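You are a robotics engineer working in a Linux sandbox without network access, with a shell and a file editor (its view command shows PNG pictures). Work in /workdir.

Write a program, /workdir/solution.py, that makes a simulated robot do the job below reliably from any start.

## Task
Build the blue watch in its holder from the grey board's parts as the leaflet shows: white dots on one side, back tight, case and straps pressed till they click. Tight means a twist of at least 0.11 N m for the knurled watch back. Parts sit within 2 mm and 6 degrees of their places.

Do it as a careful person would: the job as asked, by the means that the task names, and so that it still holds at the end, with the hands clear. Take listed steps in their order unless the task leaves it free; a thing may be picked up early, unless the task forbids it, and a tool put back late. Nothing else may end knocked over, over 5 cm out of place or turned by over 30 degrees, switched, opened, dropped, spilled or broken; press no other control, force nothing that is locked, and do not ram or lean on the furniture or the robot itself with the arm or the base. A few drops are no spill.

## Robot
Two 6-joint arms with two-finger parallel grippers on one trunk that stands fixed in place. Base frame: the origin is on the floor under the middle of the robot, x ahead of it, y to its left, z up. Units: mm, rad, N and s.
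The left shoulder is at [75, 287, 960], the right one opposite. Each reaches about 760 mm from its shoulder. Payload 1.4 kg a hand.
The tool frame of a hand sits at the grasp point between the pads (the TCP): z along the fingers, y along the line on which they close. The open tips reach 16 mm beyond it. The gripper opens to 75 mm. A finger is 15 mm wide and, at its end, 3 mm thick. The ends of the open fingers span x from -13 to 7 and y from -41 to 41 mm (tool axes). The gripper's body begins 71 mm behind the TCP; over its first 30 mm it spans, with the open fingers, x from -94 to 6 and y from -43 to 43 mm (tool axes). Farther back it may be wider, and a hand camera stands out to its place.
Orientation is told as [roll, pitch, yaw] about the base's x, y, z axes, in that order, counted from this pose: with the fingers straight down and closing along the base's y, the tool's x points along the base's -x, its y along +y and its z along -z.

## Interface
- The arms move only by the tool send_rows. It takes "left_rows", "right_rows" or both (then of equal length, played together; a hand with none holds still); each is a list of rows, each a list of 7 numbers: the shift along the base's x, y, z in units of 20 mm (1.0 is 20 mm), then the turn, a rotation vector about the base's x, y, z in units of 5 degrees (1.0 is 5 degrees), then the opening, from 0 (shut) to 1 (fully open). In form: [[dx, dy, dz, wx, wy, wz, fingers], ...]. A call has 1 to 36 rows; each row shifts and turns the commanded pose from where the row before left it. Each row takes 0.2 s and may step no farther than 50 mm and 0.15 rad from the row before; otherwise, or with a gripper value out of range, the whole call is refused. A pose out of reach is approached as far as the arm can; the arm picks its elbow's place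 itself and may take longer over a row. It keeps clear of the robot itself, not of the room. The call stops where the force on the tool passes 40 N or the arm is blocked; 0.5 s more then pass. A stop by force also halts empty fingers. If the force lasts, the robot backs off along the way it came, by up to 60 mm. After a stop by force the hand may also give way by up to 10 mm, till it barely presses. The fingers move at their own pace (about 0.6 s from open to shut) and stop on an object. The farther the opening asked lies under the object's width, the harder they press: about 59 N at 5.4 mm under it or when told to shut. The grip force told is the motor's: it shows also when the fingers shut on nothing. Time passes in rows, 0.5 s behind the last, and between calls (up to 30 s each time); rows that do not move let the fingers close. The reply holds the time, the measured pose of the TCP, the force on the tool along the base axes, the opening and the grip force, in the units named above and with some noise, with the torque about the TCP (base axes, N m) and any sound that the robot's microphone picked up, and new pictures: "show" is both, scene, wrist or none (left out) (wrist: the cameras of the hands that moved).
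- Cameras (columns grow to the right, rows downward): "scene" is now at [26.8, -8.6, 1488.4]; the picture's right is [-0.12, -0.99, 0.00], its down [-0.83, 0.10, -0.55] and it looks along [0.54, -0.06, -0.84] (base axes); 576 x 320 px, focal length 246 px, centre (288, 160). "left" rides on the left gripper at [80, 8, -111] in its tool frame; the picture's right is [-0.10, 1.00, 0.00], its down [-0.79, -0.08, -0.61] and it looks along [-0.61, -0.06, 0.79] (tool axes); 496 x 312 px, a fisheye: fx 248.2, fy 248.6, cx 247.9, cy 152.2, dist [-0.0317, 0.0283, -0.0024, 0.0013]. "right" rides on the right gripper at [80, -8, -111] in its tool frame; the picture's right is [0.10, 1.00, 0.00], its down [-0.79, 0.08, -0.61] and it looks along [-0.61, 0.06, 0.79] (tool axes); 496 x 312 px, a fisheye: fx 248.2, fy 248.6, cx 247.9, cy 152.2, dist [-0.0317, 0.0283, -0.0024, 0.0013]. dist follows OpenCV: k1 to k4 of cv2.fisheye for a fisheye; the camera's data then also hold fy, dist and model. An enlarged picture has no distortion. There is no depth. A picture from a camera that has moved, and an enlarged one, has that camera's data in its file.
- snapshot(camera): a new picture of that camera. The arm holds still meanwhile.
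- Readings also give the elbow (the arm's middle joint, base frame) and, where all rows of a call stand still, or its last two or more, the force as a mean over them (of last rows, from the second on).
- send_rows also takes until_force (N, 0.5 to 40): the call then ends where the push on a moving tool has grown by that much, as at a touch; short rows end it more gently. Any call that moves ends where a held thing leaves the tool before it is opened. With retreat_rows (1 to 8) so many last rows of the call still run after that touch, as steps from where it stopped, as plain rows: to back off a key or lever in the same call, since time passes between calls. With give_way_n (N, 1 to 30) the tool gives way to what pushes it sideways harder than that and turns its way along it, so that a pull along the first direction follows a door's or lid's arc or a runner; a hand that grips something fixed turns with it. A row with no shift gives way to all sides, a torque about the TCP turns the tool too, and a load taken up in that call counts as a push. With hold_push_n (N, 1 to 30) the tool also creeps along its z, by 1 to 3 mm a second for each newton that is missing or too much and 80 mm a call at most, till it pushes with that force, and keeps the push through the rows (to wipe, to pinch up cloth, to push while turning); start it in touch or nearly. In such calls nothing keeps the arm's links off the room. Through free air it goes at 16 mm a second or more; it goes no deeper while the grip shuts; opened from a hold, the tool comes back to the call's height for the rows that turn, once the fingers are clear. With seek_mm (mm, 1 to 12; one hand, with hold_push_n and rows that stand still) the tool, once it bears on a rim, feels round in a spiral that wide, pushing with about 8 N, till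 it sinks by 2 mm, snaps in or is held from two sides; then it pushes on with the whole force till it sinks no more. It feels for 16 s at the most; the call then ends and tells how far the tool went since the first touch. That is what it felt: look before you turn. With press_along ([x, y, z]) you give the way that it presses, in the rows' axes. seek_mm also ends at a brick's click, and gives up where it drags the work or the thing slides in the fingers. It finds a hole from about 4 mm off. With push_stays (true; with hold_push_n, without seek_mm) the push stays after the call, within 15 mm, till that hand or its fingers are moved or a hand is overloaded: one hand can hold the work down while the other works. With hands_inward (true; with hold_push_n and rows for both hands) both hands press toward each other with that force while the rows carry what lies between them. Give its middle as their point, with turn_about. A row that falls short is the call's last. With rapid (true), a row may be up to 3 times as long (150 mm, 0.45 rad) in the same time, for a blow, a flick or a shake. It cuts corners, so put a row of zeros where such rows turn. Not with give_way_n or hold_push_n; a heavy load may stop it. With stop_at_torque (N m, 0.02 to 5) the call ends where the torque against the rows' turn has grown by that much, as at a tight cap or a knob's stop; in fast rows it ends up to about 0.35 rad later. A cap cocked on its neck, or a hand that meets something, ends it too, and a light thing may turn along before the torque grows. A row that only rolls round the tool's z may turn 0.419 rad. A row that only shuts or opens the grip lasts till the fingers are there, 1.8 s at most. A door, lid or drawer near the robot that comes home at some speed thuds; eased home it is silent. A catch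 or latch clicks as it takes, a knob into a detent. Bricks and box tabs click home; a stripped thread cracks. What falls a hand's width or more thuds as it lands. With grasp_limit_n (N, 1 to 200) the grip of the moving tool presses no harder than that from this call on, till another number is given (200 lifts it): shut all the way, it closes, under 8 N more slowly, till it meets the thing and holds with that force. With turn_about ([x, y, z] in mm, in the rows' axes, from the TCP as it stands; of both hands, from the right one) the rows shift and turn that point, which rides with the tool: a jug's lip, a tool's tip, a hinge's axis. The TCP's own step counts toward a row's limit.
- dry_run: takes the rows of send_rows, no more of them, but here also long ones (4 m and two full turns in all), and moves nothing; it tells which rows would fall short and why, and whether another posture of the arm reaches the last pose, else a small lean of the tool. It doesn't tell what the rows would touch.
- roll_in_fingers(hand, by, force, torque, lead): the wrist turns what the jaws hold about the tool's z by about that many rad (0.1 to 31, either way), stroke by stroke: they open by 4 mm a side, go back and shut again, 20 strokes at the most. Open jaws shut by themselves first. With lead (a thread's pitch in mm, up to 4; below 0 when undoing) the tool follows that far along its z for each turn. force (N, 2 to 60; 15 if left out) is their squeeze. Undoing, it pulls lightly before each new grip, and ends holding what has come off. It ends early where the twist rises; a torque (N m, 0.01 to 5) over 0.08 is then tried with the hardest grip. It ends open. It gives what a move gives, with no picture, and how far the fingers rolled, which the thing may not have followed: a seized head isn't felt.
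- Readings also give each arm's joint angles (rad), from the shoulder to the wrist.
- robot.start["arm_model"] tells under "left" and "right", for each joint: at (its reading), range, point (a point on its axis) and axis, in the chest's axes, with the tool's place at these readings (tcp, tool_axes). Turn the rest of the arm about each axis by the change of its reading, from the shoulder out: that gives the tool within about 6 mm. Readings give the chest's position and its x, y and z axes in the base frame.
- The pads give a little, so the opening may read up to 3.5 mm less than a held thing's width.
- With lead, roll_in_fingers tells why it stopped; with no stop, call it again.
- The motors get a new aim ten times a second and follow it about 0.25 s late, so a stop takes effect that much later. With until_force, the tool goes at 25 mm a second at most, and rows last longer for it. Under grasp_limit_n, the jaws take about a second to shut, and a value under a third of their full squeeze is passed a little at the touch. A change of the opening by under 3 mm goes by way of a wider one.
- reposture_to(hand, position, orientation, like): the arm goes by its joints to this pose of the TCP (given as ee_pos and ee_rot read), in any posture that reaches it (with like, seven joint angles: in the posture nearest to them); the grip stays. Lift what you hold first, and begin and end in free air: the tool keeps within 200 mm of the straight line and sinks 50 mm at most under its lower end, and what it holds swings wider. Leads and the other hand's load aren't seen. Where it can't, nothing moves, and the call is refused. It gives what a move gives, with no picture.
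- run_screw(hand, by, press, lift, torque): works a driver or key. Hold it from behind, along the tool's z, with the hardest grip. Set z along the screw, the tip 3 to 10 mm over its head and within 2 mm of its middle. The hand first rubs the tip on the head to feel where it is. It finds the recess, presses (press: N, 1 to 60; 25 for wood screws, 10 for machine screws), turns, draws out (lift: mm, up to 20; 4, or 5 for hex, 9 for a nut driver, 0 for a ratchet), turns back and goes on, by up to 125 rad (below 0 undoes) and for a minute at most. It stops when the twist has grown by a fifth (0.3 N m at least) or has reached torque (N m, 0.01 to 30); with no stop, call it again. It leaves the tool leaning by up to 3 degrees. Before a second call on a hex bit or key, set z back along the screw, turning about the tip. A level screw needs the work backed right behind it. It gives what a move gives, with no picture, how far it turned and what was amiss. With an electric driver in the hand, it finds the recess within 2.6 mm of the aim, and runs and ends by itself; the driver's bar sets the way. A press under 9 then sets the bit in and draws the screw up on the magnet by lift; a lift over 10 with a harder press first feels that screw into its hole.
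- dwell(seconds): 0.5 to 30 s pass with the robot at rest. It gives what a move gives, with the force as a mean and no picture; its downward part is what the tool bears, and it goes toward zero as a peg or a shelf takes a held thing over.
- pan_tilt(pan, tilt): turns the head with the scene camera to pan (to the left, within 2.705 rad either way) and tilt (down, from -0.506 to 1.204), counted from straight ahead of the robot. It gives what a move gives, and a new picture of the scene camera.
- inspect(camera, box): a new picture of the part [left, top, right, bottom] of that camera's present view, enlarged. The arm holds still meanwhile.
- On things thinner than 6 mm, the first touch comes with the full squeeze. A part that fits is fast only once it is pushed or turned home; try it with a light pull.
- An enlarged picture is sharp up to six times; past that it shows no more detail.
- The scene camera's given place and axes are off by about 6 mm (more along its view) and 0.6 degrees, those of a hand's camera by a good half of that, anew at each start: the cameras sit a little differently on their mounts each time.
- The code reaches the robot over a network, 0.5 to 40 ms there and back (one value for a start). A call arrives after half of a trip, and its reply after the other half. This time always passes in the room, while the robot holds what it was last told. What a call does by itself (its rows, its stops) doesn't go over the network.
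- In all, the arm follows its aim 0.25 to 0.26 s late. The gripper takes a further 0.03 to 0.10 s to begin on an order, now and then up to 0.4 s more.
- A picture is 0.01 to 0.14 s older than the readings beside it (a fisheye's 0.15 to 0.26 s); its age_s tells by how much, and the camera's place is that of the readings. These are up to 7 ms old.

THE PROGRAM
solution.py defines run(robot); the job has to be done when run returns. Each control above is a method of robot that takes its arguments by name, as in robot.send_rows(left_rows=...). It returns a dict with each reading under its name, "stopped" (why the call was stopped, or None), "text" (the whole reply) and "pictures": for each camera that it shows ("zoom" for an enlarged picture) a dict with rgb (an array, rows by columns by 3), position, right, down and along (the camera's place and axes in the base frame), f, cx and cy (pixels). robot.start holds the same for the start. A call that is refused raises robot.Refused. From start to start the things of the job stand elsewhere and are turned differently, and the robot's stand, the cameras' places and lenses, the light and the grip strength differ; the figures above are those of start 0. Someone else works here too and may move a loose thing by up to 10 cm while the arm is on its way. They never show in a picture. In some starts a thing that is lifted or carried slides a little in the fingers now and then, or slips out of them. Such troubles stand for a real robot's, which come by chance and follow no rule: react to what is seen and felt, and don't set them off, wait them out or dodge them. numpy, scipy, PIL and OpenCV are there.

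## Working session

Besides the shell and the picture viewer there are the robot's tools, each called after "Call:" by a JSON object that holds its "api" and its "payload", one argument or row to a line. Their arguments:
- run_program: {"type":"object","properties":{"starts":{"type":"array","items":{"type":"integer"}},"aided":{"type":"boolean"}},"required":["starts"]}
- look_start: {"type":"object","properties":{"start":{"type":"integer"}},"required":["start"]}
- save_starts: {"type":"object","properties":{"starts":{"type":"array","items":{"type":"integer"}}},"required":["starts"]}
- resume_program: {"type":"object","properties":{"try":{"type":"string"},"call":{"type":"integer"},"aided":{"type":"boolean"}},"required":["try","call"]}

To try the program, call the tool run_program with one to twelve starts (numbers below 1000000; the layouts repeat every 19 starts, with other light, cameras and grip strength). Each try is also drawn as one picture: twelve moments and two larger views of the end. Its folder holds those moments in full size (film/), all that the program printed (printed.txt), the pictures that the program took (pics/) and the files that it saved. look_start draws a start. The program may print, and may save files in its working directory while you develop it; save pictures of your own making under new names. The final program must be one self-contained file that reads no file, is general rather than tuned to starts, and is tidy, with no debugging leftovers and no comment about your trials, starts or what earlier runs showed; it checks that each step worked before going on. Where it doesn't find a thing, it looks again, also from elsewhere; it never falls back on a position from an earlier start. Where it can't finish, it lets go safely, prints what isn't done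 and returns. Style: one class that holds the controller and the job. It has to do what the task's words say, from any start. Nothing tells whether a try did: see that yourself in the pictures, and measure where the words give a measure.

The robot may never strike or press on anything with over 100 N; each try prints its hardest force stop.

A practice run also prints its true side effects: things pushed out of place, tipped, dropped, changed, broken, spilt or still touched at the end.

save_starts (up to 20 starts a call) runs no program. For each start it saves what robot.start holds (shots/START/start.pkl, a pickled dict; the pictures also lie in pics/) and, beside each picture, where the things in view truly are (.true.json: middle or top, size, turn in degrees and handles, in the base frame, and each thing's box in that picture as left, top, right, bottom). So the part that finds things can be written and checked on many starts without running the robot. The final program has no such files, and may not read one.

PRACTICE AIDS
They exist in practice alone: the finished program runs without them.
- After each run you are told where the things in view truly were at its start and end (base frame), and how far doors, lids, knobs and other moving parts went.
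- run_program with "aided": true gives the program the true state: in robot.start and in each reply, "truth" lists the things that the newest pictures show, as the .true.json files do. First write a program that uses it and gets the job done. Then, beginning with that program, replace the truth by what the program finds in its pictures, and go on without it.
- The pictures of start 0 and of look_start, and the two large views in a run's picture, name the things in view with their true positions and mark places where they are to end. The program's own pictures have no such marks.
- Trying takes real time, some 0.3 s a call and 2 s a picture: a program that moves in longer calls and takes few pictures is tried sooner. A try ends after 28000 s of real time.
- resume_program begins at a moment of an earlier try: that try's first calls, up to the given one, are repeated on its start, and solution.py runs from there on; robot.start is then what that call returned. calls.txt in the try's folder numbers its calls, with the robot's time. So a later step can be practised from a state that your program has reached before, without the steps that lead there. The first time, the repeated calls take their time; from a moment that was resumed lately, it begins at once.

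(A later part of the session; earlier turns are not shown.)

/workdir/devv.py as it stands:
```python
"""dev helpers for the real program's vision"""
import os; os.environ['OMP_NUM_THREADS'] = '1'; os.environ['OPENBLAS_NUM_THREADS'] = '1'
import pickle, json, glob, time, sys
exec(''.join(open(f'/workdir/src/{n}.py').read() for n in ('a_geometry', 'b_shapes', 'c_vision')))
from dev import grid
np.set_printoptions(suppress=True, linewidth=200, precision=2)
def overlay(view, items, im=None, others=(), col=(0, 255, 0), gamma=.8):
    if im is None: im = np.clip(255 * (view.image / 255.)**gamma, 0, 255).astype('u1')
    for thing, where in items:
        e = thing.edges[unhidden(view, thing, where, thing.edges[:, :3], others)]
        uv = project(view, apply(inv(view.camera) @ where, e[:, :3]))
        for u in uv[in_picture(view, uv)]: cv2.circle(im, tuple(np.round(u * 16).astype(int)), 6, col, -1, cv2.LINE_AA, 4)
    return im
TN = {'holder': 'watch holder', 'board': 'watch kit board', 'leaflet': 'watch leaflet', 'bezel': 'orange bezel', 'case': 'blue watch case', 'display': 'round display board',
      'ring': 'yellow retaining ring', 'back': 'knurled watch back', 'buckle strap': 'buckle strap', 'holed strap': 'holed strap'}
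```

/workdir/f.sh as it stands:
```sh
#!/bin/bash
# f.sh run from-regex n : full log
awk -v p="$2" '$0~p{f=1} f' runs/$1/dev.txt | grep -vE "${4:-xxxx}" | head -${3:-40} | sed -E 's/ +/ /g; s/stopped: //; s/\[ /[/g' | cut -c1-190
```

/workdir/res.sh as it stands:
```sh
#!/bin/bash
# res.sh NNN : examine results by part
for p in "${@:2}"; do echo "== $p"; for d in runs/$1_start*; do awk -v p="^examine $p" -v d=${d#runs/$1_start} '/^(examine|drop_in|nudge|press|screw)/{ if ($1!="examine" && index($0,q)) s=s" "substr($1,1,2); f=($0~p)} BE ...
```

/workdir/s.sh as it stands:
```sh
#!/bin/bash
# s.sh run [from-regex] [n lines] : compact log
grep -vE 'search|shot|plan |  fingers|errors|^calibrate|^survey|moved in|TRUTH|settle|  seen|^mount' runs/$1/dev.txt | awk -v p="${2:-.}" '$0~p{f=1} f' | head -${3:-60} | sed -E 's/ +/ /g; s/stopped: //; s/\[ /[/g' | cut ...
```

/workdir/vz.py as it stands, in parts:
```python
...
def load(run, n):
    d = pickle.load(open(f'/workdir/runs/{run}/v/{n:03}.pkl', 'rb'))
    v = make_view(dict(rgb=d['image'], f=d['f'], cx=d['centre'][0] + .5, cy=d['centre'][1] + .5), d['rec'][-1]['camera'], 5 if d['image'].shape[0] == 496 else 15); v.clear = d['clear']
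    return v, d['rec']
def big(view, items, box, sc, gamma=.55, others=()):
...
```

Call:
{"api": "run_program", "payload": {
  "starts": [1,20,22,23,24,26,27,30,32,33,36,37],
  "aided": true
}}

```text
start 1: the program ran to its end; ended at 552 s after 313 calls; force stops 0; side effects: none; picture: runs/042_start1/film.png
truly, at the start (base frame, mm): orange bezel middle [510.0, -34.0, 797.0], turned -89.0 degrees; round display board middle [514.0, -204.0, 798.0], turned -89.0 degrees; yellow retaining ring middle [443.0, -36.0, 797.0], turned -89.0 degrees; blue watch case middle [405.0, -383.0, 786.0], turned -21.0 degrees; knurled watch back middle [445.0, -111.0, 798.0], turned -89.0 degrees; buckle strap middle [447.0, -195.0, 797.0], turned -89.0 degrees; holed strap middle [396.0, -149.0, 797.0], turned 91.0 degrees; watch holder middle [410.0, 160.0, 793.0], turned -90.0 degrees; watch kit board middle [457.0, -121.0, 787.0], turned -89.0 degrees; watch leaflet middle [592.0, 276.0, 913.0], turned -96.0 degrees
truly, at the end (base frame, mm): orange bezel middle [410.0, 160.0, 798.0], turned 178.0 degrees; round display board middle [409.0, 159.0, 802.0], turned -89.0 degrees; blue watch case middle [410.0, 160.0, 803.0], turned -90.0 degrees; knurled watch back middle [445.0, -111.0, 798.0], turned -89.0 degrees; buckle strap middle [447.0, -195.0, 797.0], turned -89.0 degrees; holed strap middle [396.0, -149.0, 797.0], turned 91.0 degrees; watch leaflet middle [592.0, 276.0, 913.0], turned -96.0 degrees; watch holder middle [410.0, 160.0, 793.0], turned -90.0 degrees; test jig power switch middle [645.0, 641.0, 827.0], slid to 0.0 (shut 0.0, open 12.0)
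truly, parts that move: test jig power switch slides from 0 (shut) to 12 (open) mm: 0 at the start, 0 to 0 on the way, 0 at the end; first part of the holed strap turns from -40 (shut) to 40 (open) degrees: 0.3 at the start, 0.3 to 0.3 on the way, 0.3 at the end; press ram slides from 0 (shut) to 42 (open) mm: 0 at the start, 0 to 0 on the way, 0 at the end
The watch is built.

start 20: the program ran to its end; ended at 740 s after 417 calls; force stops 0; side effects: none; picture: runs/042_start20/film.png
truly, at the start (base frame, mm): orange bezel middle [510.0, -34.0, 797.0], turned -89.0 degrees; round display board middle [514.0, -204.0, 798.0], turned -89.0 degrees; yellow retaining ring middle [443.0, -36.0, 797.0], turned -89.0 degrees; blue watch case middle [405.0, -383.0, 786.0], turned -21.0 degrees; knurled watch back middle [445.0, -111.0, 798.0], turned -89.0 degrees; buckle strap middle [447.0, -195.0, 797.0], turned -89.0 degrees; holed strap middle [396.0, -149.0, 797.0], turned 91.0 degrees; watch holder middle [410.0, 160.0, 793.0], turned -90.0 degrees; watch kit board middle [457.0, -121.0, 787.0], turned -89.0 degrees; watch leaflet middle [592.0, 276.0, 913.0], turned -96.0 degrees
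truly, at the end (base frame, mm): orange bezel middle [410.0, 159.0, 798.0], turned 32.0 degrees; round display board middle [411.0, 159.0, 802.0], turned -88.0 degrees; blue watch case middle [410.0, 159.0, 803.0], turned -90.0 degrees; knurled watch back middle [445.0, -111.0, 798.0], turned -89.0 degrees; buckle strap middle [447.0, -195.0, 797.0], turned -89.0 degrees; holed strap middle [396.0, -149.0, 797.0], turned 91.0 degrees; watch leaflet middle [592.0, 276.0, 913.0], turned -96.0 degrees; watch holder middle [410.0, 160.0, 793.0], turned -90.0 degrees; test jig power switch middle [645.0, 641.0, 827.0], slid to 0.0 (shut 0.0, open 12.0)
truly, parts that move: test jig power switch slides from 0 (shut) to 12 (open) mm: 0 at the start, 0 to 0 on the way, 0 at the end; first part of the holed strap turns from -40 (shut) to 40 (open) degrees: 0.3 at the start, 0.3 to 0.3 on the way, 0.3 at the end; press ram slides from 0 (shut) to 42 (open) mm: 0 at the start, 0 to 0 on the way, 0 at the end
Looking again, since the bezel slipped out of the left hand.
The watch is built.

start 22: the program ran to its end; ended at 833 s after 512 calls; force stops 0; side effects: none; picture: runs/042_start22/film.png
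truly, at the start (base frame, mm): orange bezel middle [563.0, -102.0, 797.0], turned -95.0 degrees; round display board middle [549.0, -272.0, 798.0], turned -95.0 degrees; blue watch case middle [458.0, -87.0, 795.0], turned 5.0 degrees; knurled watch back middle [490.0, -172.0, 798.0], turned -95.0 degrees; buckle strap middle [483.0, -256.0, 797.0], turned -95.0 degrees; holed strap middle [437.0, -205.0, 797.0], turned 85.0 degrees; watch kit board middle [501.0, -183.0, 787.0], turned -95.0 degrees; watch holder middle [460.0, 160.0, 793.0], turned -90.0 degrees; case back middle [680.0, -270.0, 785.0], turned -90.0 degrees; circuit board middle [685.0, -205.0, 790.0], turned -55.0 degrees; open watch head middle [685.0, -205.0, 789.0], turned -90.0 degrees; smudged case back middle [680.0, -318.0, 785.0], turned -90.0 degrees; circuit board middle [690.0, -150.0, 790.0], turned -90.0 degrees; open watch head middle [690.0, -150.0, 789.0], turned -90.0 degrees; soldering mat middle [735.0, -225.0, 782.0], turned -90.0 degrees
truly, at the end (base frame, mm): orange bezel middle [460.0, 161.0, 798.0], turned 150.0 degrees; round display board middle [460.0, 161.0, 802.0], turned -92.0 degrees; yellow retaining ring middle [494.0, -97.0, 797.0], turned -93.0 degrees; blue watch case middle [460.0, 161.0, 803.0], turned -90.0 degrees; knurled watch back middle [490.0, -172.0, 798.0], turned -95.0 degrees; buckle strap middle [483.0, -256.0, 797.0], turned -95.0 degrees; holed strap middle [437.0, -205.0, 797.0], turned 85.0 degrees; watch holder middle [460.0, 160.0, 793.0], turned -90.0 degrees
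truly, parts that move: bottom gift box lid turns from 0 (shut) to 150 (open) degrees: -0 at the start, -0 to -0 on the way, -0 at the end; top gift box lid turns from 0 (shut) to 150 (open) degrees: -0 at the start, -0 to -0 on the way, -0 at the end
The watch is built.

start 23: the program ran to its end; ended at 565 s after 332 calls; force stops 0; side effects: none; picture: runs/042_start23/film.png
truly, at the start (base frame, mm): orange bezel middle [494.0, -42.0, 797.0], turned -80.0 degrees; round display board middle [522.0, -210.0, 798.0], turned -80.0 degrees; yellow retaining ring middle [428.0, -53.0, 797.0], turned -80.0 degrees; blue watch case middle [362.0, -53.0, 792.0], turned 144.0 degrees; knurled watch back middle [440.0, -127.0, 798.0], turned -80.0 degrees; buckle strap middle [454.0, -211.0, 797.0], turned -80.0 degrees; holed strap middle [397.0, -172.0, 797.0], turned 100.0 degrees; watch holder middle [410.0, 210.0, 793.0], turned -90.0 degrees; watch kit board middle [454.0, -135.0, 787.0], turned -80.0 degrees
truly, at the end (base frame, mm): orange bezel middle [410.0, 210.0, 798.0], turned -136.0 degrees; round display board middle [409.0, 210.0, 802.0], turned -89.0 degrees; blue watch case middle [410.0, 210.0, 803.0], turned -90.0 degrees; knurled watch back middle [440.0, -127.0, 798.0], turned -80.0 degrees; buckle strap middle [454.0, -211.0, 797.0], turned -80.0 degrees; holed strap middle [397.0, -172.0, 797.0], turned 100.0 degrees; watch holder middle [410.0, 210.0, 793.0], turned -90.0 degrees; watch leaflet middle [606.0, 335.0, 913.0], turned -81.0 degrees
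truly, parts that move: bottom gift box lid turns from 0 (shut) to 150 (open) degrees: -0 at the start, -0 to -0 on the way, -0 at the end; top gift box lid turns from 0 (shut) to 150 (open) degrees: -0 at the start, -0 to -0 on the way, -0 at the end
The watch is built.

start 24: the program ran to its end; ended at 1300 s after 799 calls; force stops 0; side effects: none; picture: runs/042_start24/film.png
truly, at the start (base frame, mm): orange bezel middle [557.0, -149.0, 797.0], turned -90.0 degrees; round display board middle [556.0, -319.0, 798.0], turned -90.0 degrees; yellow retaining ring middle [490.0, -148.0, 797.0], turned -90.0 degrees; blue watch case middle [414.0, -341.0, 792.0], turned 103.0 degrees; knurled watch back middle [489.0, -223.0, 798.0], turned -90.0 degrees; buckle strap middle [489.0, -307.0, 797.0], turned -90.0 degrees; holed strap middle [439.0, -260.0, 797.0], turned 90.0 degrees; watch kit board middle [501.0, -233.0, 787.0], turned -90.0 degrees; watch holder middle [460.0, 110.0, 793.0], turned -90.0 degrees; circuit board middle [685.0, -255.0, 790.0], turned -55.0 degrees; open watch head middle [685.0, -255.0, 789.0], turned -90.0 degrees; circuit board middle [690.0, -200.0, 790.0], turned -90.0 degrees; case back middle [680.0, -320.0, 785.0], turned -90.0 degrees; open watch head middle [690.0, -200.0, 789.0], turned -90.0 degrees; watch leaflet middle [671.0, 178.0, 913.0], turned -95.0 degrees
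truly, at the end (base frame, mm): orange bezel middle [460.0, 111.0, 798.0], turned -137.0 degrees; round display board middle [459.0, 111.0, 803.0], turned -97.0 degrees; yellow retaining ring middle [490.0, -148.0, 797.0], turned -90.0 degrees; blue watch case middle [460.0, 111.0, 803.0], turned -91.0 degrees; knurled watch back middle [489.0, -223.0, 798.0], turned -90.0 degrees; buckle strap middle [489.0, -307.0, 797.0], turned -90.0 degrees; holed strap middle [439.0, -260.0, 797.0], turned 90.0 degrees; watch holder middle [460.0, 110.0, 793.0], turned -90.0 degrees; watch leaflet middle [671.0, 178.0, 913.0], turned -95.0 degrees; watch kit board middle [501.0, -233.0, 787.0], turned -90.0 degrees; antistatic brush middle [719.0, -125.0, 786.0], turned 0.0 degrees; circuit board middle [690.0, -200.0, 790.0], turned -90.0 degrees; open watch head middle [690.0, -200.0, 789.0], turned -90.0 degrees; watch case middle [874.0, 86.0, 786.0], turned 16.0 degrees; circuit board middle [685.0, -255.0, 790.0], turned -55.0 degrees; open watch head middle [685.0, -255.0, 789.0], turned -90.0 degrees
truly, parts that move: top gift box lid turns from 0 (shut) to 150 (open) degrees: -0 at the start, -0 to -0 on the way, -0 at the end; test jig power switch slides from 0 (shut) to 12 (open) mm: 0 at the start, 0 to 0 on the way, 0 at the end
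Looking again, since the case is not where it was.
dev abort

start 26: the program ran to its end; ended at 620 s after 366 calls; force stops 0; side effects: none; picture: runs/042_start26/film.png
truly, at the start (base frame, mm): orange bezel middle [556.0, -96.0, 797.0], turned -91.0 degrees; round display board middle [553.0, -266.0, 798.0], turned -91.0 degrees; yellow retaining ring middle [489.0, -95.0, 797.0], turned -91.0 degrees; blue watch case middle [570.0, -437.0, 786.0], turned 37.0 degrees; knurled watch back middle [488.0, -170.0, 798.0], turned -91.0 degrees; buckle strap middle [486.0, -254.0, 797.0], turned -91.0 degrees; holed strap middle [437.0, -206.0, 797.0], turned 89.0 degrees; watch holder middle [460.0, 110.0, 793.0], turned -90.0 degrees; watch kit board middle [499.0, -180.0, 787.0], turned -91.0 degrees; watch leaflet middle [641.0, 193.0, 913.0], turned -87.0 degrees
truly, at the end (base frame, mm): orange bezel middle [460.0, 110.0, 798.0], turned -135.0 degrees; round display board middle [460.0, 109.0, 802.0], turned -90.0 degrees; yellow retaining ring middle [489.0, -95.0, 797.0], turned -91.0 degrees; blue watch case middle [460.0, 110.0, 803.0], turned -90.0 degrees; knurled watch back middle [488.0, -170.0, 798.0], turned -91.0 degrees; buckle strap middle [486.0, -254.0, 797.0], turned -91.0 degrees; holed strap middle [437.0, -206.0, 797.0], turned 89.0 degrees
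truly, parts that move: bottom gift box lid turns from 0 (shut) to 150 (open) degrees: -0 at the start, -0 to -0 on the way, -0 at the end; top gift box lid turns from 0 (shut) to 150 (open) degrees: -0 at the start, -0 to -0 on the way, -0 at the end
The watch is built.

start 27: the program ran to its end; ended at 823 s after 489 calls; force stops 0; side effects: none; picture: runs/042_start27/film.png
truly, at the start (base frame, mm): orange bezel middle [551.0, 21.0, 797.0], turned -90.0 degrees; round display board middle [552.0, -149.0, 798.0], turned -90.0 degrees; yellow retaining ring middle [484.0, 21.0, 797.0], turned -90.0 degrees; blue watch case middle [545.0, -248.0, 786.0], turned 56.0 degrees; knurled watch back middle [484.0, -54.0, 798.0], turned -90.0 degrees; buckle strap middle [485.0, -138.0, 797.0], turned -90.0 degrees; holed strap middle [435.0, -91.0, 797.0], turned 90.0 degrees; watch holder middle [460.0, 210.0, 793.0], turned -90.0 degrees; watch kit board middle [496.0, -64.0, 787.0], turned -90.0 degrees; watch leaflet middle [646.0, 340.0, 913.0], turned -80.0 degrees
truly, at the end (base frame, mm): orange bezel middle [534.0, 210.0, 783.0], turned 71.0 degrees; round display board middle [534.0, 210.0, 787.0], turned -166.0 degrees; blue watch case middle [534.0, 210.0, 788.0], turned -169.0 degrees; knurled watch back middle [484.0, -54.0, 798.0], turned -90.0 degrees; buckle strap middle [485.0, -138.0, 797.0], turned -90.0 degrees; holed strap middle [435.0, -91.0, 797.0], turned 90.0 degrees; watch holder middle [460.0, 210.0, 793.0], turned -90.0 degrees; watch leaflet middle [646.0, 340.0, 913.0], turned -80.0 degrees; watch kit board middle [496.0, -64.0, 787.0], turned -90.0 degrees; antistatic brush middle [719.0, -25.0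, 786.0], turned 0.0 degrees; circuit board middle [690.0, -100.0, 790.0], turned -90.0 degrees; open watch head middle [690.0, -100.0, 789.0], turned -90.0 degrees
truly, parts that move: press ram slides from 0 (shut) to 42 (open) mm: 0 at the start, 0 to 0 on the way, 0 at the end; press lever turns from 0 (shut) to 90 (open) degrees: -0 at the start, -0 to -0 on the way, -0 at the end; bottom gift box lid turns from 0 (shut) to 150 (open) degrees: -0 at the start, -0 to -0 on the way, -0 at the end; top gift box lid turns from 0 (shut) to 150 (open) degrees: -0 at the start, -0 to -0 on the way, -0 at the end
Looking again, since the case has left its seat.
Looking again, since the case has left its seat.
Looking again, since the case has left its seat.
dev abort

start 30: the program ran to its end; ended at 562 s after 336 calls; force stops 0; side effects: none; picture: runs/042_start30/film.png
truly, at the start (base frame, mm): orange bezel middle [555.0, -44.0, 797.0], turned -87.0 degrees; round display board middle [563.0, -214.0, 798.0], turned -87.0 degrees; yellow retaining ring middle [488.0, -47.0, 797.0], turned -87.0 degrees; blue watch case middle [425.0, -365.0, 786.0], turned -121.0 degrees; knurled watch back middle [492.0, -122.0, 798.0], turned -87.0 degrees; buckle strap middle [495.0, -206.0, 797.0], turned -87.0 degrees; holed strap middle [443.0, -161.0, 797.0], turned 93.0 degrees; watch holder middle [460.0, 160.0, 793.0], turned -90.0 degrees; watch leaflet middle [663.0, 255.0, 913.0], turned -84.0 degrees; watch kit board middle [504.0, -131.0, 787.0], turned -87.0 degrees
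truly, at the end (base frame, mm): orange bezel middle [460.0, 159.0, 798.0], turned 150.0 degrees; round display board middle [460.0, 159.0, 802.0], turned -89.0 degrees; blue watch case middle [460.0, 159.0, 803.0], turned -90.0 degrees; knurled watch back middle [492.0, -122.0, 798.0], turned -87.0 degrees; buckle strap middle [495.0, -206.0, 797.0], turned -87.0 degrees; holed strap middle [443.0, -161.0, 797.0], turned 93.0 degrees; watch holder middle [460.0, 160.0, 793.0], turned -90.0 degrees
truly, parts that move: bottom gift box lid turns from 0 (shut) to 150 (open) degrees: -0 at the start, -0 to -0 on the way, -0 at the end; top gift box lid turns from 0 (shut) to 150 (open) degrees: -0 at the start, -0 to -0 on the way, -0 at the end; press ram slides from 0 (shut) to 42 (open) mm: 0 at the start, 0 to 0 on the way, 0 at the end
The watch is built.

start 32: the program ran to its end; ended at 556 s after 328 calls; force stops 0; side effects: none; picture: runs/042_start32/film.png
truly, at the start (base frame, mm): orange bezel middle [551.0, -79.0, 797.0], turned -94.0 degrees; round display board middle [539.0, -248.0, 798.0], turned -94.0 degrees; yellow retaining ring middle [484.0, -74.0, 797.0], turned -94.0 degrees; blue watch case middle [402.0, -269.0, 792.0], turned 48.0 degrees; knurled watch back middle [479.0, -149.0, 798.0], turned -94.0 degrees; buckle strap middle [472.0, -233.0, 797.0], turned -94.0 degrees; holed strap middle [426.0, -182.0, 797.0], turned 86.0 degrees; watch holder middle [460.0, 160.0, 793.0], turned -90.0 degrees; watch kit board middle [490.0, -160.0, 787.0], turned -94.0 degrees; watch leaflet middle [648.0, 257.0, 913.0], turned -100.0 degrees
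truly, at the end (base frame, mm): orange bezel middle [460.0, 160.0, 798.0], turned -90.0 degrees; round display board middle [460.0, 161.0, 802.0], turned -90.0 degrees; yellow retaining ring middle [484.0, -74.0, 797.0], turned -94.0 degrees; blue watch case middle [460.0, 160.0, 803.0], turned -90.0 degrees; knurled watch back middle [479.0, -149.0, 798.0], turned -94.0 degrees; buckle strap middle [472.0, -233.0, 797.0], turned -94.0 degrees; holed strap middle [426.0, -182.0, 797.0], turned 86.0 degrees; watch holder middle [460.0, 160.0, 793.0], turned -90.0 degrees
truly, parts that move: bottom gift box lid turns from 0 (shut) to 150 (open) degrees: -0 at the start, -0 to -0 on the way, -0 at the end; top gift box lid turns from 0 (shut) to 150 (open) degrees: -0 at the start, -0 to -0 on the way, -0 at the end
The watch is built.

start 33: the program ran to its end; ended at 692 s after 375 calls; force stops 0; side effects: none; picture: runs/042_start33/film.png
truly, at the start (base frame, mm): orange bezel middle [510.0, 10.0, 797.0], turned -90.0 degrees; round display board middle [510.0, -160.0, 798.0], turned -90.0 degrees; yellow retaining ring middle [443.0, 10.0, 797.0], turned -90.0 degrees; blue watch case middle [341.0, -116.0, 787.0], turned 99.0 degrees; knurled watch back middle [443.0, -65.0, 798.0], turned -90.0 degrees; buckle strap middle [443.0, -149.0, 797.0], turned -90.0 degrees; holed strap middle [393.0, -102.0, 797.0], turned 90.0 degrees; watch holder middle [410.0, 210.0, 793.0], turned -90.0 degrees; watch kit board middle [455.0, -75.0, 787.0], turned -90.0 degrees; watch leaflet middle [594.0, 310.0, 913.0], turned -91.0 degrees; circuit board middle [635.0, -155.0, 790.0], turned -55.0 degrees; open watch head middle [635.0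, -155.0, 789.0], turned -90.0 degrees; circuit board middle [640.0, -100.0, 790.0], turned -90.0 degrees; open watch head middle [640.0, -100.0, 789.0], turned -90.0 degrees; case back middle [630.0, -220.0, 785.0], turned -90.0 degrees; smudged case back middle [630.0, -268.0, 785.0], turned -90.0 degrees
truly, at the end (base frame, mm): orange bezel middle [410.0, 210.0, 798.0], turned -135.0 degrees; round display board middle [410.0, 210.0, 802.0], turned -90.0 degrees; yellow retaining ring middle [443.0, 10.0, 797.0], turned -90.0 degrees; blue watch case middle [410.0, 210.0, 803.0], turned -90.0 degrees; knurled watch back middle [443.0, -65.0, 798.0], turned -90.0 degrees; buckle strap middle [443.0, -149.0, 797.0], turned -90.0 degrees; holed strap middle [393.0, -102.0, 797.0], turned 90.0 degrees; watch holder middle [410.0, 210.0, 793.0], turned -90.0 degrees; watch leaflet middle [594.0, 310.0, 913.0], turned -91.0 degrees; test jig power switch middle [645.0, 691.0, 827.0], slid to 0.0 (shut 0.0, open 12.0)
truly, parts that move: test jig power switch slides from 0 (shut) to 12 (open) mm: 0 at the start, 0 to 0 on the way, 0 at the end; top gift box lid turns from 0 (shut) to 150 (open) degrees: -0 at the start, -0 to -0 on the way, -0 at the end; press ram slides from 0 (shut) to 42 (open) mm: 0 at the start, 0 to 0 on the way, 0 at the end
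Looking again, since the right hand missed the case.
The watch is built.

start 36: the program ran to its end; ended at 569 s after 359 calls; force stops 0; side effects: none; picture: runs/042_start36/film.png
truly, at the start (base frame, mm): orange bezel middle [505.0, 6.0, 797.0], turned -91.0 degrees; round display board middle [504.0, -164.0, 798.0], turned -91.0 degrees; yellow retaining ring middle [438.0, 7.0, 797.0], turned -91.0 degrees; blue watch case middle [354.0, -10.0, 792.0], turned -22.0 degrees; knurled watch back middle [438.0, -68.0, 798.0], turned -91.0 degrees; buckle strap middle [437.0, -153.0, 797.0], turned -91.0 degrees; holed strap middle [387.0, -105.0, 797.0], turned 89.0 degrees; watch holder middle [410.0, 210.0, 793.0], turned -90.0 degrees; watch kit board middle [449.0, -79.0, 787.0], turned -91.0 degrees; circuit board middle [635.0, -155.0, 790.0], turned -55.0 degrees; watch leaflet middle [620.0, 333.0, 913.0], turned -96.0 degrees; open watch head middle [635.0, -155.0, 789.0], turned -90.0 degrees; circuit board middle [640.0, -100.0, 790.0], turned -90.0 degrees; open watch head middle [640.0, -100.0, 789.0], turned -90.0 degrees; case back middle [630.0, -220.0, 785.0], turned -90.0 degrees; smudged case back middle [630.0, -268.0, 785.0], turned -90.0 degrees
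truly, at the end (base frame, mm): orange bezel middle [410.0, 211.0, 798.0], turned -118.0 degrees; round display board middle [410.0, 211.0, 802.0], turned -90.0 degrees; yellow retaining ring middle [438.0, 7.0, 797.0], turned -91.0 degrees; blue watch case middle [410.0, 211.0, 803.0], turned -90.0 degrees; knurled watch back middle [438.0, -68.0, 798.0], turned -91.0 degrees; buckle strap middle [437.0, -153.0, 797.0], turned -91.0 degrees; holed strap middle [387.0, -105.0, 797.0], turned 89.0 degrees; watch holder middle [410.0, 210.0, 793.0], turned -90.0 degrees; watch leaflet middle [620.0, 333.0, 913.0], turned -96.0 degrees
truly, parts that move: top gift box lid turns from 0 (shut) to 150 (open) degrees: -0 at the start, -0 to -0 on the way, -0 at the end
The watch is built.

start 37: the program ran to its end; ended at 495 s after 288 calls; force stops 0; side effects: none; picture: runs/042_start37/film.png
truly, at the start (base frame, mm): orange bezel middle [531.0, -13.0, 797.0], turned -95.0 degrees; round display board middle [515.0, -183.0, 798.0], turned -95.0 degrees; yellow retaining ring middle [464.0, -7.0, 797.0], turned -95.0 degrees; blue watch case middle [368.0, -112.0, 791.0], turned -132.0 degrees; knurled watch back middle [457.0, -82.0, 798.0], turned -95.0 degrees; buckle strap middle [450.0, -166.0, 797.0], turned -95.0 degrees; holed strap middle [404.0, -114.0, 797.0], turned 85.0 degrees; watch holder middle [410.0, 210.0, 793.0], turned -90.0 degrees; watch kit board middle [468.0, -93.0, 787.0], turned -95.0 degrees; watch leaflet middle [605.0, 321.0, 913.0], turned -92.0 degrees; press ram middle [680.0, -565.0, 883.0], slid to 0.0 (shut 0.0, open 42.0)
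truly, at the end (base frame, mm): orange bezel middle [410.0, 210.0, 798.0], turned -149.0 degrees; round display board middle [410.0, 211.0, 802.0], turned -90.0 degrees; blue watch case middle [410.0, 210.0, 803.0], turned -90.0 degrees; knurled watch back middle [457.0, -82.0, 798.0], turned -95.0 degrees; buckle strap middle [450.0, -166.0, 797.0], turned -95.0 degrees; holed strap middle [404.0, -114.0, 797.0], turned 85.0 degrees; watch holder middle [410.0, 210.0, 793.0], turned -90.0 degrees; watch leaflet middle [605.0, 321.0, 913.0], turned -92.0 degrees
truly, parts that move: press ram slides from 0 (shut) to 42 (open) mm: 0 at the start, 0 to 0 on the way, 0 at the end; bottom gift box lid turns from 0 (shut) to 150 (open) degrees: -0 at the start, -0 to -0 on the way, -0 at the end; top gift box lid turns from 0 (shut) to 150 (open) degrees: -0 at the start, -0 to -0 on the way, -0 at the end
The watch is built.
```

```bash
cd /workdir; for d in runs/042_start*; do echo ${d#runs/} $(grep OFFSET $d/dev.txt); done | paste - - - -; ./res.sh 042 display | cut -c1-900; ./s.sh 042_start27 'drop_in display' 22 150; echo;  ./s.sh 042_start24 'drop_in display' 60 130 | grep -E 'RESULT|clicked'
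```

```text
042_start1 OFFSET [-0.62 -0.58]	042_start20 OFFSET [0.83 0.17]	042_start22 OFFSET [ 0.34 -0.78]	042_start23 OFFSET [-0.17 -0.83]
042_start24 OFFSET [-0.2 -0.83]	042_start26 OFFSET [ 0.78 -0.34]	042_start27 OFFSET [-0.82 0.23]	042_start30 OFFSET [-0.72 -0.45]
042_start32 OFFSET [-0.7 0.48]	042_start33 OFFSET [-0.38 -0.76]	042_start36 OFFSET [0.18 0.83]	042_start37 OFFSET [0.84 0.11]
== display
1: dr T[-0.3 -0.2 0.4 0.5 -0.2 0.6] t:-89.0, 0)
20: dr F[0.1 0. 1.4 4. 3.4 1.5] t:-88.0, 5) nu pr T[0.3 -0.2 0.3 0.4 -0.2 1.4] t:-88.0, 0)
22: dr F[-0.4 0.1 0.4 -0.1 -0.1 -6.6] t:-96.0, 0) nu pr F[-0.3 0.3 0.3 0.4 -0.3 -4.4] t:-94.0, 0) nu pr F[-0.1 0.4 0.3 0.3 -0.2 -4.1] t:-93.0, 0) nu pr F[-0.2 0.2 0.2 0.4 -0.1 -2.2] t:-92.0, 0)
23: dr F[-0.4 0.1 0.4 0.3 -0.2 -7.4] t:-97.0, 0) nu pr T[-0.4 -0. 0.3 0.3 -0.1 0.5] t:-89.0, 0)
24: dr F[-0.1 0.6 1.6 -4. -2.1 -5.4] t:-95.0, 5) nu pr F[-0.1 0.4 1.4 -4.4 -2.1 -5.7] t:-95.0, 5) nu pr F[-0.2 0.4 1.4 -4.3 -2.2 -5.8] t:-95.0, 5) nu pr F[-0.3 0.4 1.5 -4.7 -2.4 -6.2] t:-95.0, 5) nu pr F[-0.3 0.4 1.5 -4.6 -2.4 -6.3] t:-96.0, 5) nu pr F[-0.3 0.4 1.5 -4.6 -2.4 -6.4] t:-96.0, 5) nu pr F[-0.4 0.4 1.6 -4.6 -2.4 -6.7] t:-97.0, 5) nu pr F[-0.4 0.4 1.6 -4.6 -2.4 -6.8] t:-97.0, 5) nu pr
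26: dr T[-0. -0.3 0.2 0.3 -0.4 -0.4] t:-90.0, 0)
27: dr
30: dr T[-0.1 0.2 0.5 -0. -0.1 -0.1] t:-89.0, 0)
32: dr T[0.3 0.1 0.3 0.5 -0.3 -0.5] t:-90.0, 0)
33: dr T[0.3 -0.1 0.3 0.4 -0.1 -0.1] t:-90.0, 0)
36: dr F[0.2 0.3 1.3 -2.5 1.6 2.4] t:-87.0, 5) nu pr F[0.2 0.3 0.3 0.3 -0.1 2.2] t:-88.0, 0) nu pr T[-0.1 0.4 0.3 0.4 -0.2 -0.2] t:-90.0, 0)
37: dr T[0.1 0.2 0.3 0.3 -0.3 -0.1] t:-90.0, 0)
drop_in display @call 294 t=511.2 real 735
 release [463.67 199.3 811.19] rpy[-0.3 0.6 0.4] F 2.8
examine display @call 434 t=647.7 real 903
PRINT Looking again, since the case has left its seat.
 scene error 8.1 [465.93 199.65 781.7 ] rpy[0. 0. 0.2] [506.22 -73.64 780. ] rpy[0. 0. 0.3]
examine display @call 461 t=732.7 real 994
PRINT Looking again, since the case has left its seat.
 scene error 8.0 [465.94 199.65 781.7 ] rpy[0. 0. 0.2] [506.22 -73.64 780. ] rpy[0. 0. 0.3]
examine display @call 485 t=815.0 real 1076
PRINT Looking again, since the case has left its seat.
ABORT

 RESULT False [-0.1 0.6 1.6 -4. -2.1 -5.4] true (480, [460.0, 110.0, 803.0], -95.0, 5)
 clicked False F [2.6, -1.0, 5.1] tip [-0.55 1.04 9.34] rpy[0.5 0.7 -10.1]
 clicked False F [0.4, -0.1, 1.9] tip [-3.8 7.32 9.37] rpy[0.6 0.9 -9.8]
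 RESULT False [-0.1 0.4 1.4 -4.4 -2.1 -5.7] true (530, [460.0, 111.0, 803.0], -95.0, 5)
 clicked False F [-1.3, -0.1, 7.3] tip [-1.2 -0.36 9.17] rpy[0.7 0.5 -10.2]
 clicked False F [-0.4, -2.7, 4.1] tip [-4.32 6.79 8.78] rpy[1. 0.7 -10.2]
 RESULT False [-0.2 0.4 1.4 -4.3 -2.2 -5.8] true (571, [460.0, 111.0, 803.0], -95.0, 5)
 clicked False F [-1.4, 0.1, 10.4] tip [-0.68 -1.1 8.01] rpy[0.1 0.5 -10.3]
 clicked False F [1.2, -3.1, 10.0] tip [-2.02 1.75 8.09] rpy[-0. 0.3 -10.3]
 RESULT False [-0.3 0.4 1.5 -4.7 -2.4 -6.2] true (611, [460.0, 111.0, 803.0], -95.0, 5)
 clicked False F [0.4, -1.2, 4.4] tip [0.62 -0.71 10.03] rpy[0.2 -0.3 -10.1]
 clicked False F [-1.1, -1.5, 3.5] tip [-2.29 5.07 10.14] rpy[0.6 -0. -10. ]
 RESULT False [-0.3 0.4 1.5 -4.6 -2.4 -6.3] true (652, [460.0, 111.0, 803.0], -96.0, 5)
 clicked False F [-1.8, -0.3, 6.4] tip [-0. 0.27 8.59] rpy[0.7 0.2 -9.9]
 clicked False F [2.0, -3.2, 7.3] tip [-1.88 4.46 8.47] rpy[0.8 0.1 -10. ]
 RESULT False [-0.3 0.4 1.5 -4.6 -2.4 -6.4] true (703, [460.0, 111.0, 803.0], -96.0, 5)
 clicked False F [1.4, -0.6, 10.1] tip [0.41 0.12 8.48] rpy[0.9 0.7 -10. ]
 clicked False F [1.4, -3.7, 7.2] tip [-1.09 2.88 8.48] rpy[0.6 0.6 -10. ]
 RESULT False [-0.4 0.4 1.6 -4.6 -2.4 -6.7] true (756, [460.0, 111.0, 803.0], -97.0, 5)
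 clicked False F [1.3, -0.7, 4.1] tip [-0.21 -0.11 9.88] rpy[0.7 -0.2 -9.6]
 clicked False F [0.0, -0.9, 3.4] tip [-2.02 3.38 9.87] rpy[0.3 -0.4 -9.6]
 RESULT False [-0.4 0.4 1.6 -4.6 -2.4 -6.8] true (789, [460.0, 111.0, 803.0], -97.0, 5)
```

```bash
cd /workdir && ./f.sh 042_start27 'drop_in display' 62 'search (holder|case|display) n=1 r=(5|2|2.5) ' | cut -c1-140
```

```text
drop_in display @call 294 t=511.2 real 735
 [41] search holder n=3 r=15 score 2.22 [466.06 201.06 781.24] rpy[-0.6 -0.6 0.2] moved [0.33 1.45 -0.46] 1.3s
 seen [1.13 -0.79 27.35 0.41 -0.88 -0.16] case [0.23 0.58 0. ] rpy[0. 0. -0.4]
 settle True in 3: miss [0.68 -0.74 -0.28 -0.46 -0.2 -0.01] F 2.5
 seen [-0.41 2.25 14.26 0.46 0.11 -0.32] case [0.41 0.32 0. ] rpy[0. 0. -0.1]
 settle True in 12: miss [0.23 -0.17 -0.86 0.85 -0.3 0.01] F 3.3
 seen [-0.21 2.02 14.03 -0.37 0.1 0.2 ] case [0.41 -0.05 0. ] rpy[0. 0. -0.1]
 settle True in 7: miss [-0.02 -0.25 -1.24 0.99 -0.06 -0.04] F 3.8
 seen [0.23 1.75 14.08 -1.37 0.28 0.02] case [0.42 -1.16 0. ] rpy[0. 0. -0.2]
 settle True in 4: miss [-0.31 -0.37 -0.99 1.69 -0.39 0.43] F 3.5
 seen [0.53 1.56 14.05 -1.53 0.11 0.23] case [0.29 -1.45 0. ] rpy[0. 0. -0.4]
 settle False in 9: miss [-0.59 -0.57 -0.65 1.53 -0.29 0.17] F 6.0
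 seen [0.91 1.13 14.06 -1.44 0.26 0.15] case [0.16 -1.51 0. ] rpy[0. 0. -0.7]
 settle False in 12: miss [-1.49 -0.17 -1.74 -0.82 -0.39 -0.43] F 2.9
 seen [2.32 -3.84 14.65 0.28 -0.29 -0.14] case [-0.18 -0.03 0. ] rpy[0. 0. -0.2]
 settle False in 12: miss [-1.31 0.26 -0.61 -1.65 0.05 0.02] F 3.7
 seen [2.28 -3.5 14.52 2.21 -0.41 -1.1 ] case [-0.06 0.79 0. ] rpy[0. 0. 0.7]
 settle False in 12: miss [2.48 -1.4 1.06 -0.85 -0.6 -0.27] F 3.0
 seen [-4.74 3.78 13.35 1.6 1.41 1.78] case [-0.28 0.82 0. ] rpy[0. 0. -0.8]
 settle False in 12: miss [1.15 0.14 2.1 -0.24 -1.11 0.86] F -1.1
 seen [-2.12 1.15 11.78 0.27 1.41 -1.25] case [0.37 -1. 0. ] rpy[0. 0. -0.3]
 settle False in 12: miss [1.39 -0.45 -1.09 0.09 -0.53 -0.24] F 0.6
 seen [-1.8 2.6 15.22 -0.04 0.58 -0.28] case [0.64 -2.98 0. ] rpy[0. 0. 0.3]
 settle False in 12: miss [1.48 -1.27 0.88 0.77 -0.52 -0.02] F 0.9
 seen [-1.98 1.47 13.42 -0.49 0.57 0.14] case [0.63 -1.91 0. ] rpy[0. 0. 0.3]
 settle False in 12: miss [1.48 -0.77 0.67 0.89 -0.63 0.08] F 2.8
 seen [-1.65 1.86 13.39 -0.33 0.57 0.38] case [0.42 -2.41 0. ] rpy[0. 0. -0.1]
 release [463.67 199.3 811.19] rpy[-0.3 0.6 0.4] F 2.8
 moved in release [-3.6 0.2 0.2 0. 0.6 0.7]
examine display @call 434 t=647.7 real 903
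 [54] search holder n=3 r=12 score 1.98 [463.59 204.05 783.39] rpy[1.4 0.5 0.8] moved [-2.13 4.44 1.69] 0.7s
PRINT Looking again, since the case has left its seat.
survey @call 441 t=657.1 real 911
 [55] search holder n=60 r=(200, 400) score 1.71 [465.93 199.55 781.73] rpy[0.1 0.1 -179.3] moved [-54.07 199.55 0.03] 5.9s
 [56] search holder n=65 r=15 score 1.71 [466.41 199.81 780.94] rpy[0.9 -0.1 -179.8] moved [0.47 0.26 -0.79] 4.8s
 [56] search holder n=65 r=15 score 1.99 [466.36 199.8 781. ] rpy[-0.9 0.1 0.2] moved [0.43 0.25 -0.73] 4.4s
 [55] search board n=60 r=(200, 400) score 1.83 [506.33 -73.8 780.13] rpy[-0.2 -0.1 0.6] moved [-13.67 -73.8 0.13] 1.7s
 [57] search board n=65 r=15 score 1.84 [505.97 -73.59 780.34] rpy[-0.8 -0.1 0.3] moved [-0.36 0.21 0.2 ] 1.9s
 [57] search board n=65 r=15 score 1.59 [506.01 -73.58 780.3 ] rpy[0.9 0.1 -179.7] moved [-0.32 0.22 0.16] 2.1s
 [55] search leaflet n=13 r=(100, 200) score 1.62 [557.13 314.73 783.35] rpy[-0.6 -54.4 10.8] moved [1.2 25.08 1.65] 0.6s
 scene error 8.1 [465.93 199.65 781.7 ] rpy[0. 0. 0.2] [506.22 -73.64 780. ] rpy[0. 0. 0.3]
calibrate left @call 449 t=668.0 real 946
 fingers [0.45 0.05 -0.68] 0.87
 [58] search holder n=135 r=40 score 2.18 [461.06 210.35 776.77] rpy[1.4 0.8 -4.1] moved [-4.88 10.69 -4.93] 12.1s
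 errors [-4.9 -5.35 2.83 -2.17 -0.26 4.61] mount [83.24 12.6 -111.77]
calibrate right @call 455 t=711.7 real 974
 fingers [0.69 -0.06 -1.26] 0.9
 [59] search board n=135 r=40 score 2.05 [501.38 -48.39 789.15] rpy[2.1 -3.7 3. ] moved [-4.84 25.26 9.15] 5.8s
 errors [25.41 -9.76 -2.89 4.26 -1.18 -2.49] mount [84.9 -7.22 -114.45]
 [60] search ring n=1 r=8 score 1.56 [493.07 11.67 793.99] rpy[0. 0. 0.3] moved [-1.22 0.37 -0.01] 0.1s
 [60] search back n=1 r=8 score 1.74 [493.76 -63.38 793.99] rpy[-0. -0. 0.3] moved [-0.91 0.32 -0.01] 0.1s
 [60] search buckle strap n=1 r=8 score 1.70 [494.64 -113.46 793.98] rpy[0. 0. 0.9] moved [0.22 0.25 -0.02] 0.1s
 [60] search holed strap n=1 r=8 score 1.86 [443.54 -53.86 794.03] rpy[-0.1 0. 0.7] moved [-0.58 0.1 0.03] 0.1s
mount display @call 461 t=732.7 real 994
examine display @call 461 t=732.7 real 994
 [61] search holder n=3 r=12 score 1.98 [463.9 199.87 783.08] rpy[0.8 -0.1 0.5] moved [-2.03 0.22 1.38] 0.8s
PRINT Looking again, since the case has left its seat.
survey @call 466 t=741.4 real 1001
 [62] search holder n=60 r=(200, 400) score 1.71 [465.94 199.6 781.74] rpy[0.1 0.1 -179.3] moved [-54.06 199.6 0.04] 3.9s
 [63] search holder n=65 r=15 score 1.71 [466.33 199.82 781.08] rpy[0.9 -0.1 -179.8] moved [0.39 0.22 -0.66] 4.2s
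 [63] search holder n=65 r=15 score 1.99 [466.29 199.81 781.13] rpy[-0.9 0.1 0.2] moved [0.36 0.21 -0.61] 3.4s
 [62] search board n=60 r=(200, 400) score 1.84 [506.34 -73.82 780.15] rpy[-0.2 -0.1 0.6] moved [-13.66 -73.82 0.15] 2.1s
```

```bash
cd /workdir && ./f.sh 042_start27 'take left display' 14 | cut -c1-160; grep -E "search display n=1 r=2.5" runs/042_start27/dev.txt | sed -E 's/ +/ /g' | cut -c1-130; python3 - <<'E'
from vz import *
ims=[]
for n in (42,45,49,53):
    v,rec=load('042_start27',n); ims.append(big(v,[],(98,120,398,420),1.15))
cv2.imwrite('/tmp/m.png',np.hstack(ims)[:,:,::-1])
E
```

```text
take left display @call 280 t=485.6 real 708
 plan left 0.0
 [39] search display n=49 r=25 score 2.05 [393.47 97.35 782.44] rpy[-0.5 -1.1 30.4] moved [-2.05 -2.06 2.41] 5.6s
 plan left 0.0
 [40] search display n=9 r=8 score 2.05 [394.17 99.43 779.9 ] rpy[-0.4 -1.1 30.6] moved [-1.35 0.01 -0.13] 2.0s
 settle True in 1: miss [0.68 -0.58 -1.24 -0.7 -0.43 0.25] F 1.3
 settle True in 1: miss [0.37 0.2 -0.39 -0.53 -0.06 0.13] F 2.3
 held [1.11 0. 17.53] rpy[179.7 -0.4 89.9] w 33.5 49.8 tool [392.78 96.59 861.52] rpy[0.4 0.4 -59.3] true (294, [389.0, 109.0, 845.0], -58.0, 1)
 OFFSET [-0.82 0.23]
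drop_in display @call 294 t=511.2 real 735
 [41] search holder n=3 r=15 score 2.22 [466.06 201.06 781.24] rpy[-0.6 -0.6 0.2] moved [0.33 1.45 -0.46] 1.3s
 [41] search display n=1 r=2.5 score 1.93 [466.27 199.64 825.15] rpy[0.4 -0.9 -0.4] moved [0.02 0.02 0.32] 0.1s
 [41] search case n=1 r=2 score 1.61 [465.95 200.19 796.91] rpy[0. -0. -0.3] moved [0.23 0.58 0.06] 0.4s
 seen [1.13 -0.79 27.35 0.41 -0.88 -0.16] case [0.23 0.58 0. ] rpy[0. 0. -0.4]
 [37] search display n=1 r=2.5 score 1.98 [396.97 99.52 809.52] rpy[ 0.2 0.1 30.3] moved [ 0.06 -0.13 1.33] 0.5s
 [41] search display n=1 r=2.5 score 1.93 [466.27 199.64 825.15] rpy[ 0.4 -0.9 -0.4] moved [0.02 0.02 0.32] 0.1s
 [42] search display n=1 r=2.5 score 1.95 [464.91 202.42 812.06] rpy[ 0.5 0.1 -0.3] moved [0.08 0.08 0.14] 0.1s
 [43] search display n=1 r=2.5 score 1.93 [465.11 201.82 811.83] rpy[-0.4 0.1 0.2] moved [0.01 0.03 0.01] 0.1s
 [44] search display n=1 r=2.5 score 1.91 [465.55 200.42 811.88] rpy[-1.4 0.3 -0. ] moved [-0.03 -0.04 0.01] 0.0s
 [45] search display n=1 r=2.5 score 1.92 [465.73 199.96 811.85] rpy[-1.5 0.1 -0.1] moved [ 0.01 -0.03 -0.08] 0.1s
 [46] search display n=1 r=2.5 score 1.94 [465.98 199.47 811.86] rpy[-1.4 0.2 -0.4] moved [0.01 0.05 0.03] 0.1s
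 [47] search display n=1 r=2.5 score 1.92 [467.05 195.98 812.45] rpy[ 0.3 -0.3 -0.2] moved [0.17 0.23 0.52] 0.1s
 [48] search display n=1 r=2.5 score 1.94 [467.12 197.12 812.32] rpy[ 2.2 -0.4 -0.3] moved [-0.01 0.05 -0.07] 0.1s
 [49] search display n=1 r=2.5 score 1.90 [459.89 204.45 811.15] rpy[1.6 1.4 1.1] moved [-0.09 -0.21 -0.33] 0.1s
 [50] search display n=1 r=2.5 score 1.95 [463.15 199.99 809.58] rpy[ 0.2 1.4 -1.4] moved [ 0.01 0.03 -0.01] 0.1s
 [51] search display n=1 r=2.5 score 1.92 [463.75 199.45 813.02] rpy[-0. 0.6 0.1] moved [-0.02 -0.02 -0.05] 0.1s
 [52] search display n=1 r=2.5 score 1.94 [463.56 199.4 811.22] rpy[-0.5 0.6 0.5] moved [-0. 0.03 0.03] 0.1s
 [53] search display n=1 r=2.5 score 1.93 [463.67 199.3 811.19] rpy[-0.3 0.6 0.4] moved [0.02 0.05 0.02] 0.1s
```

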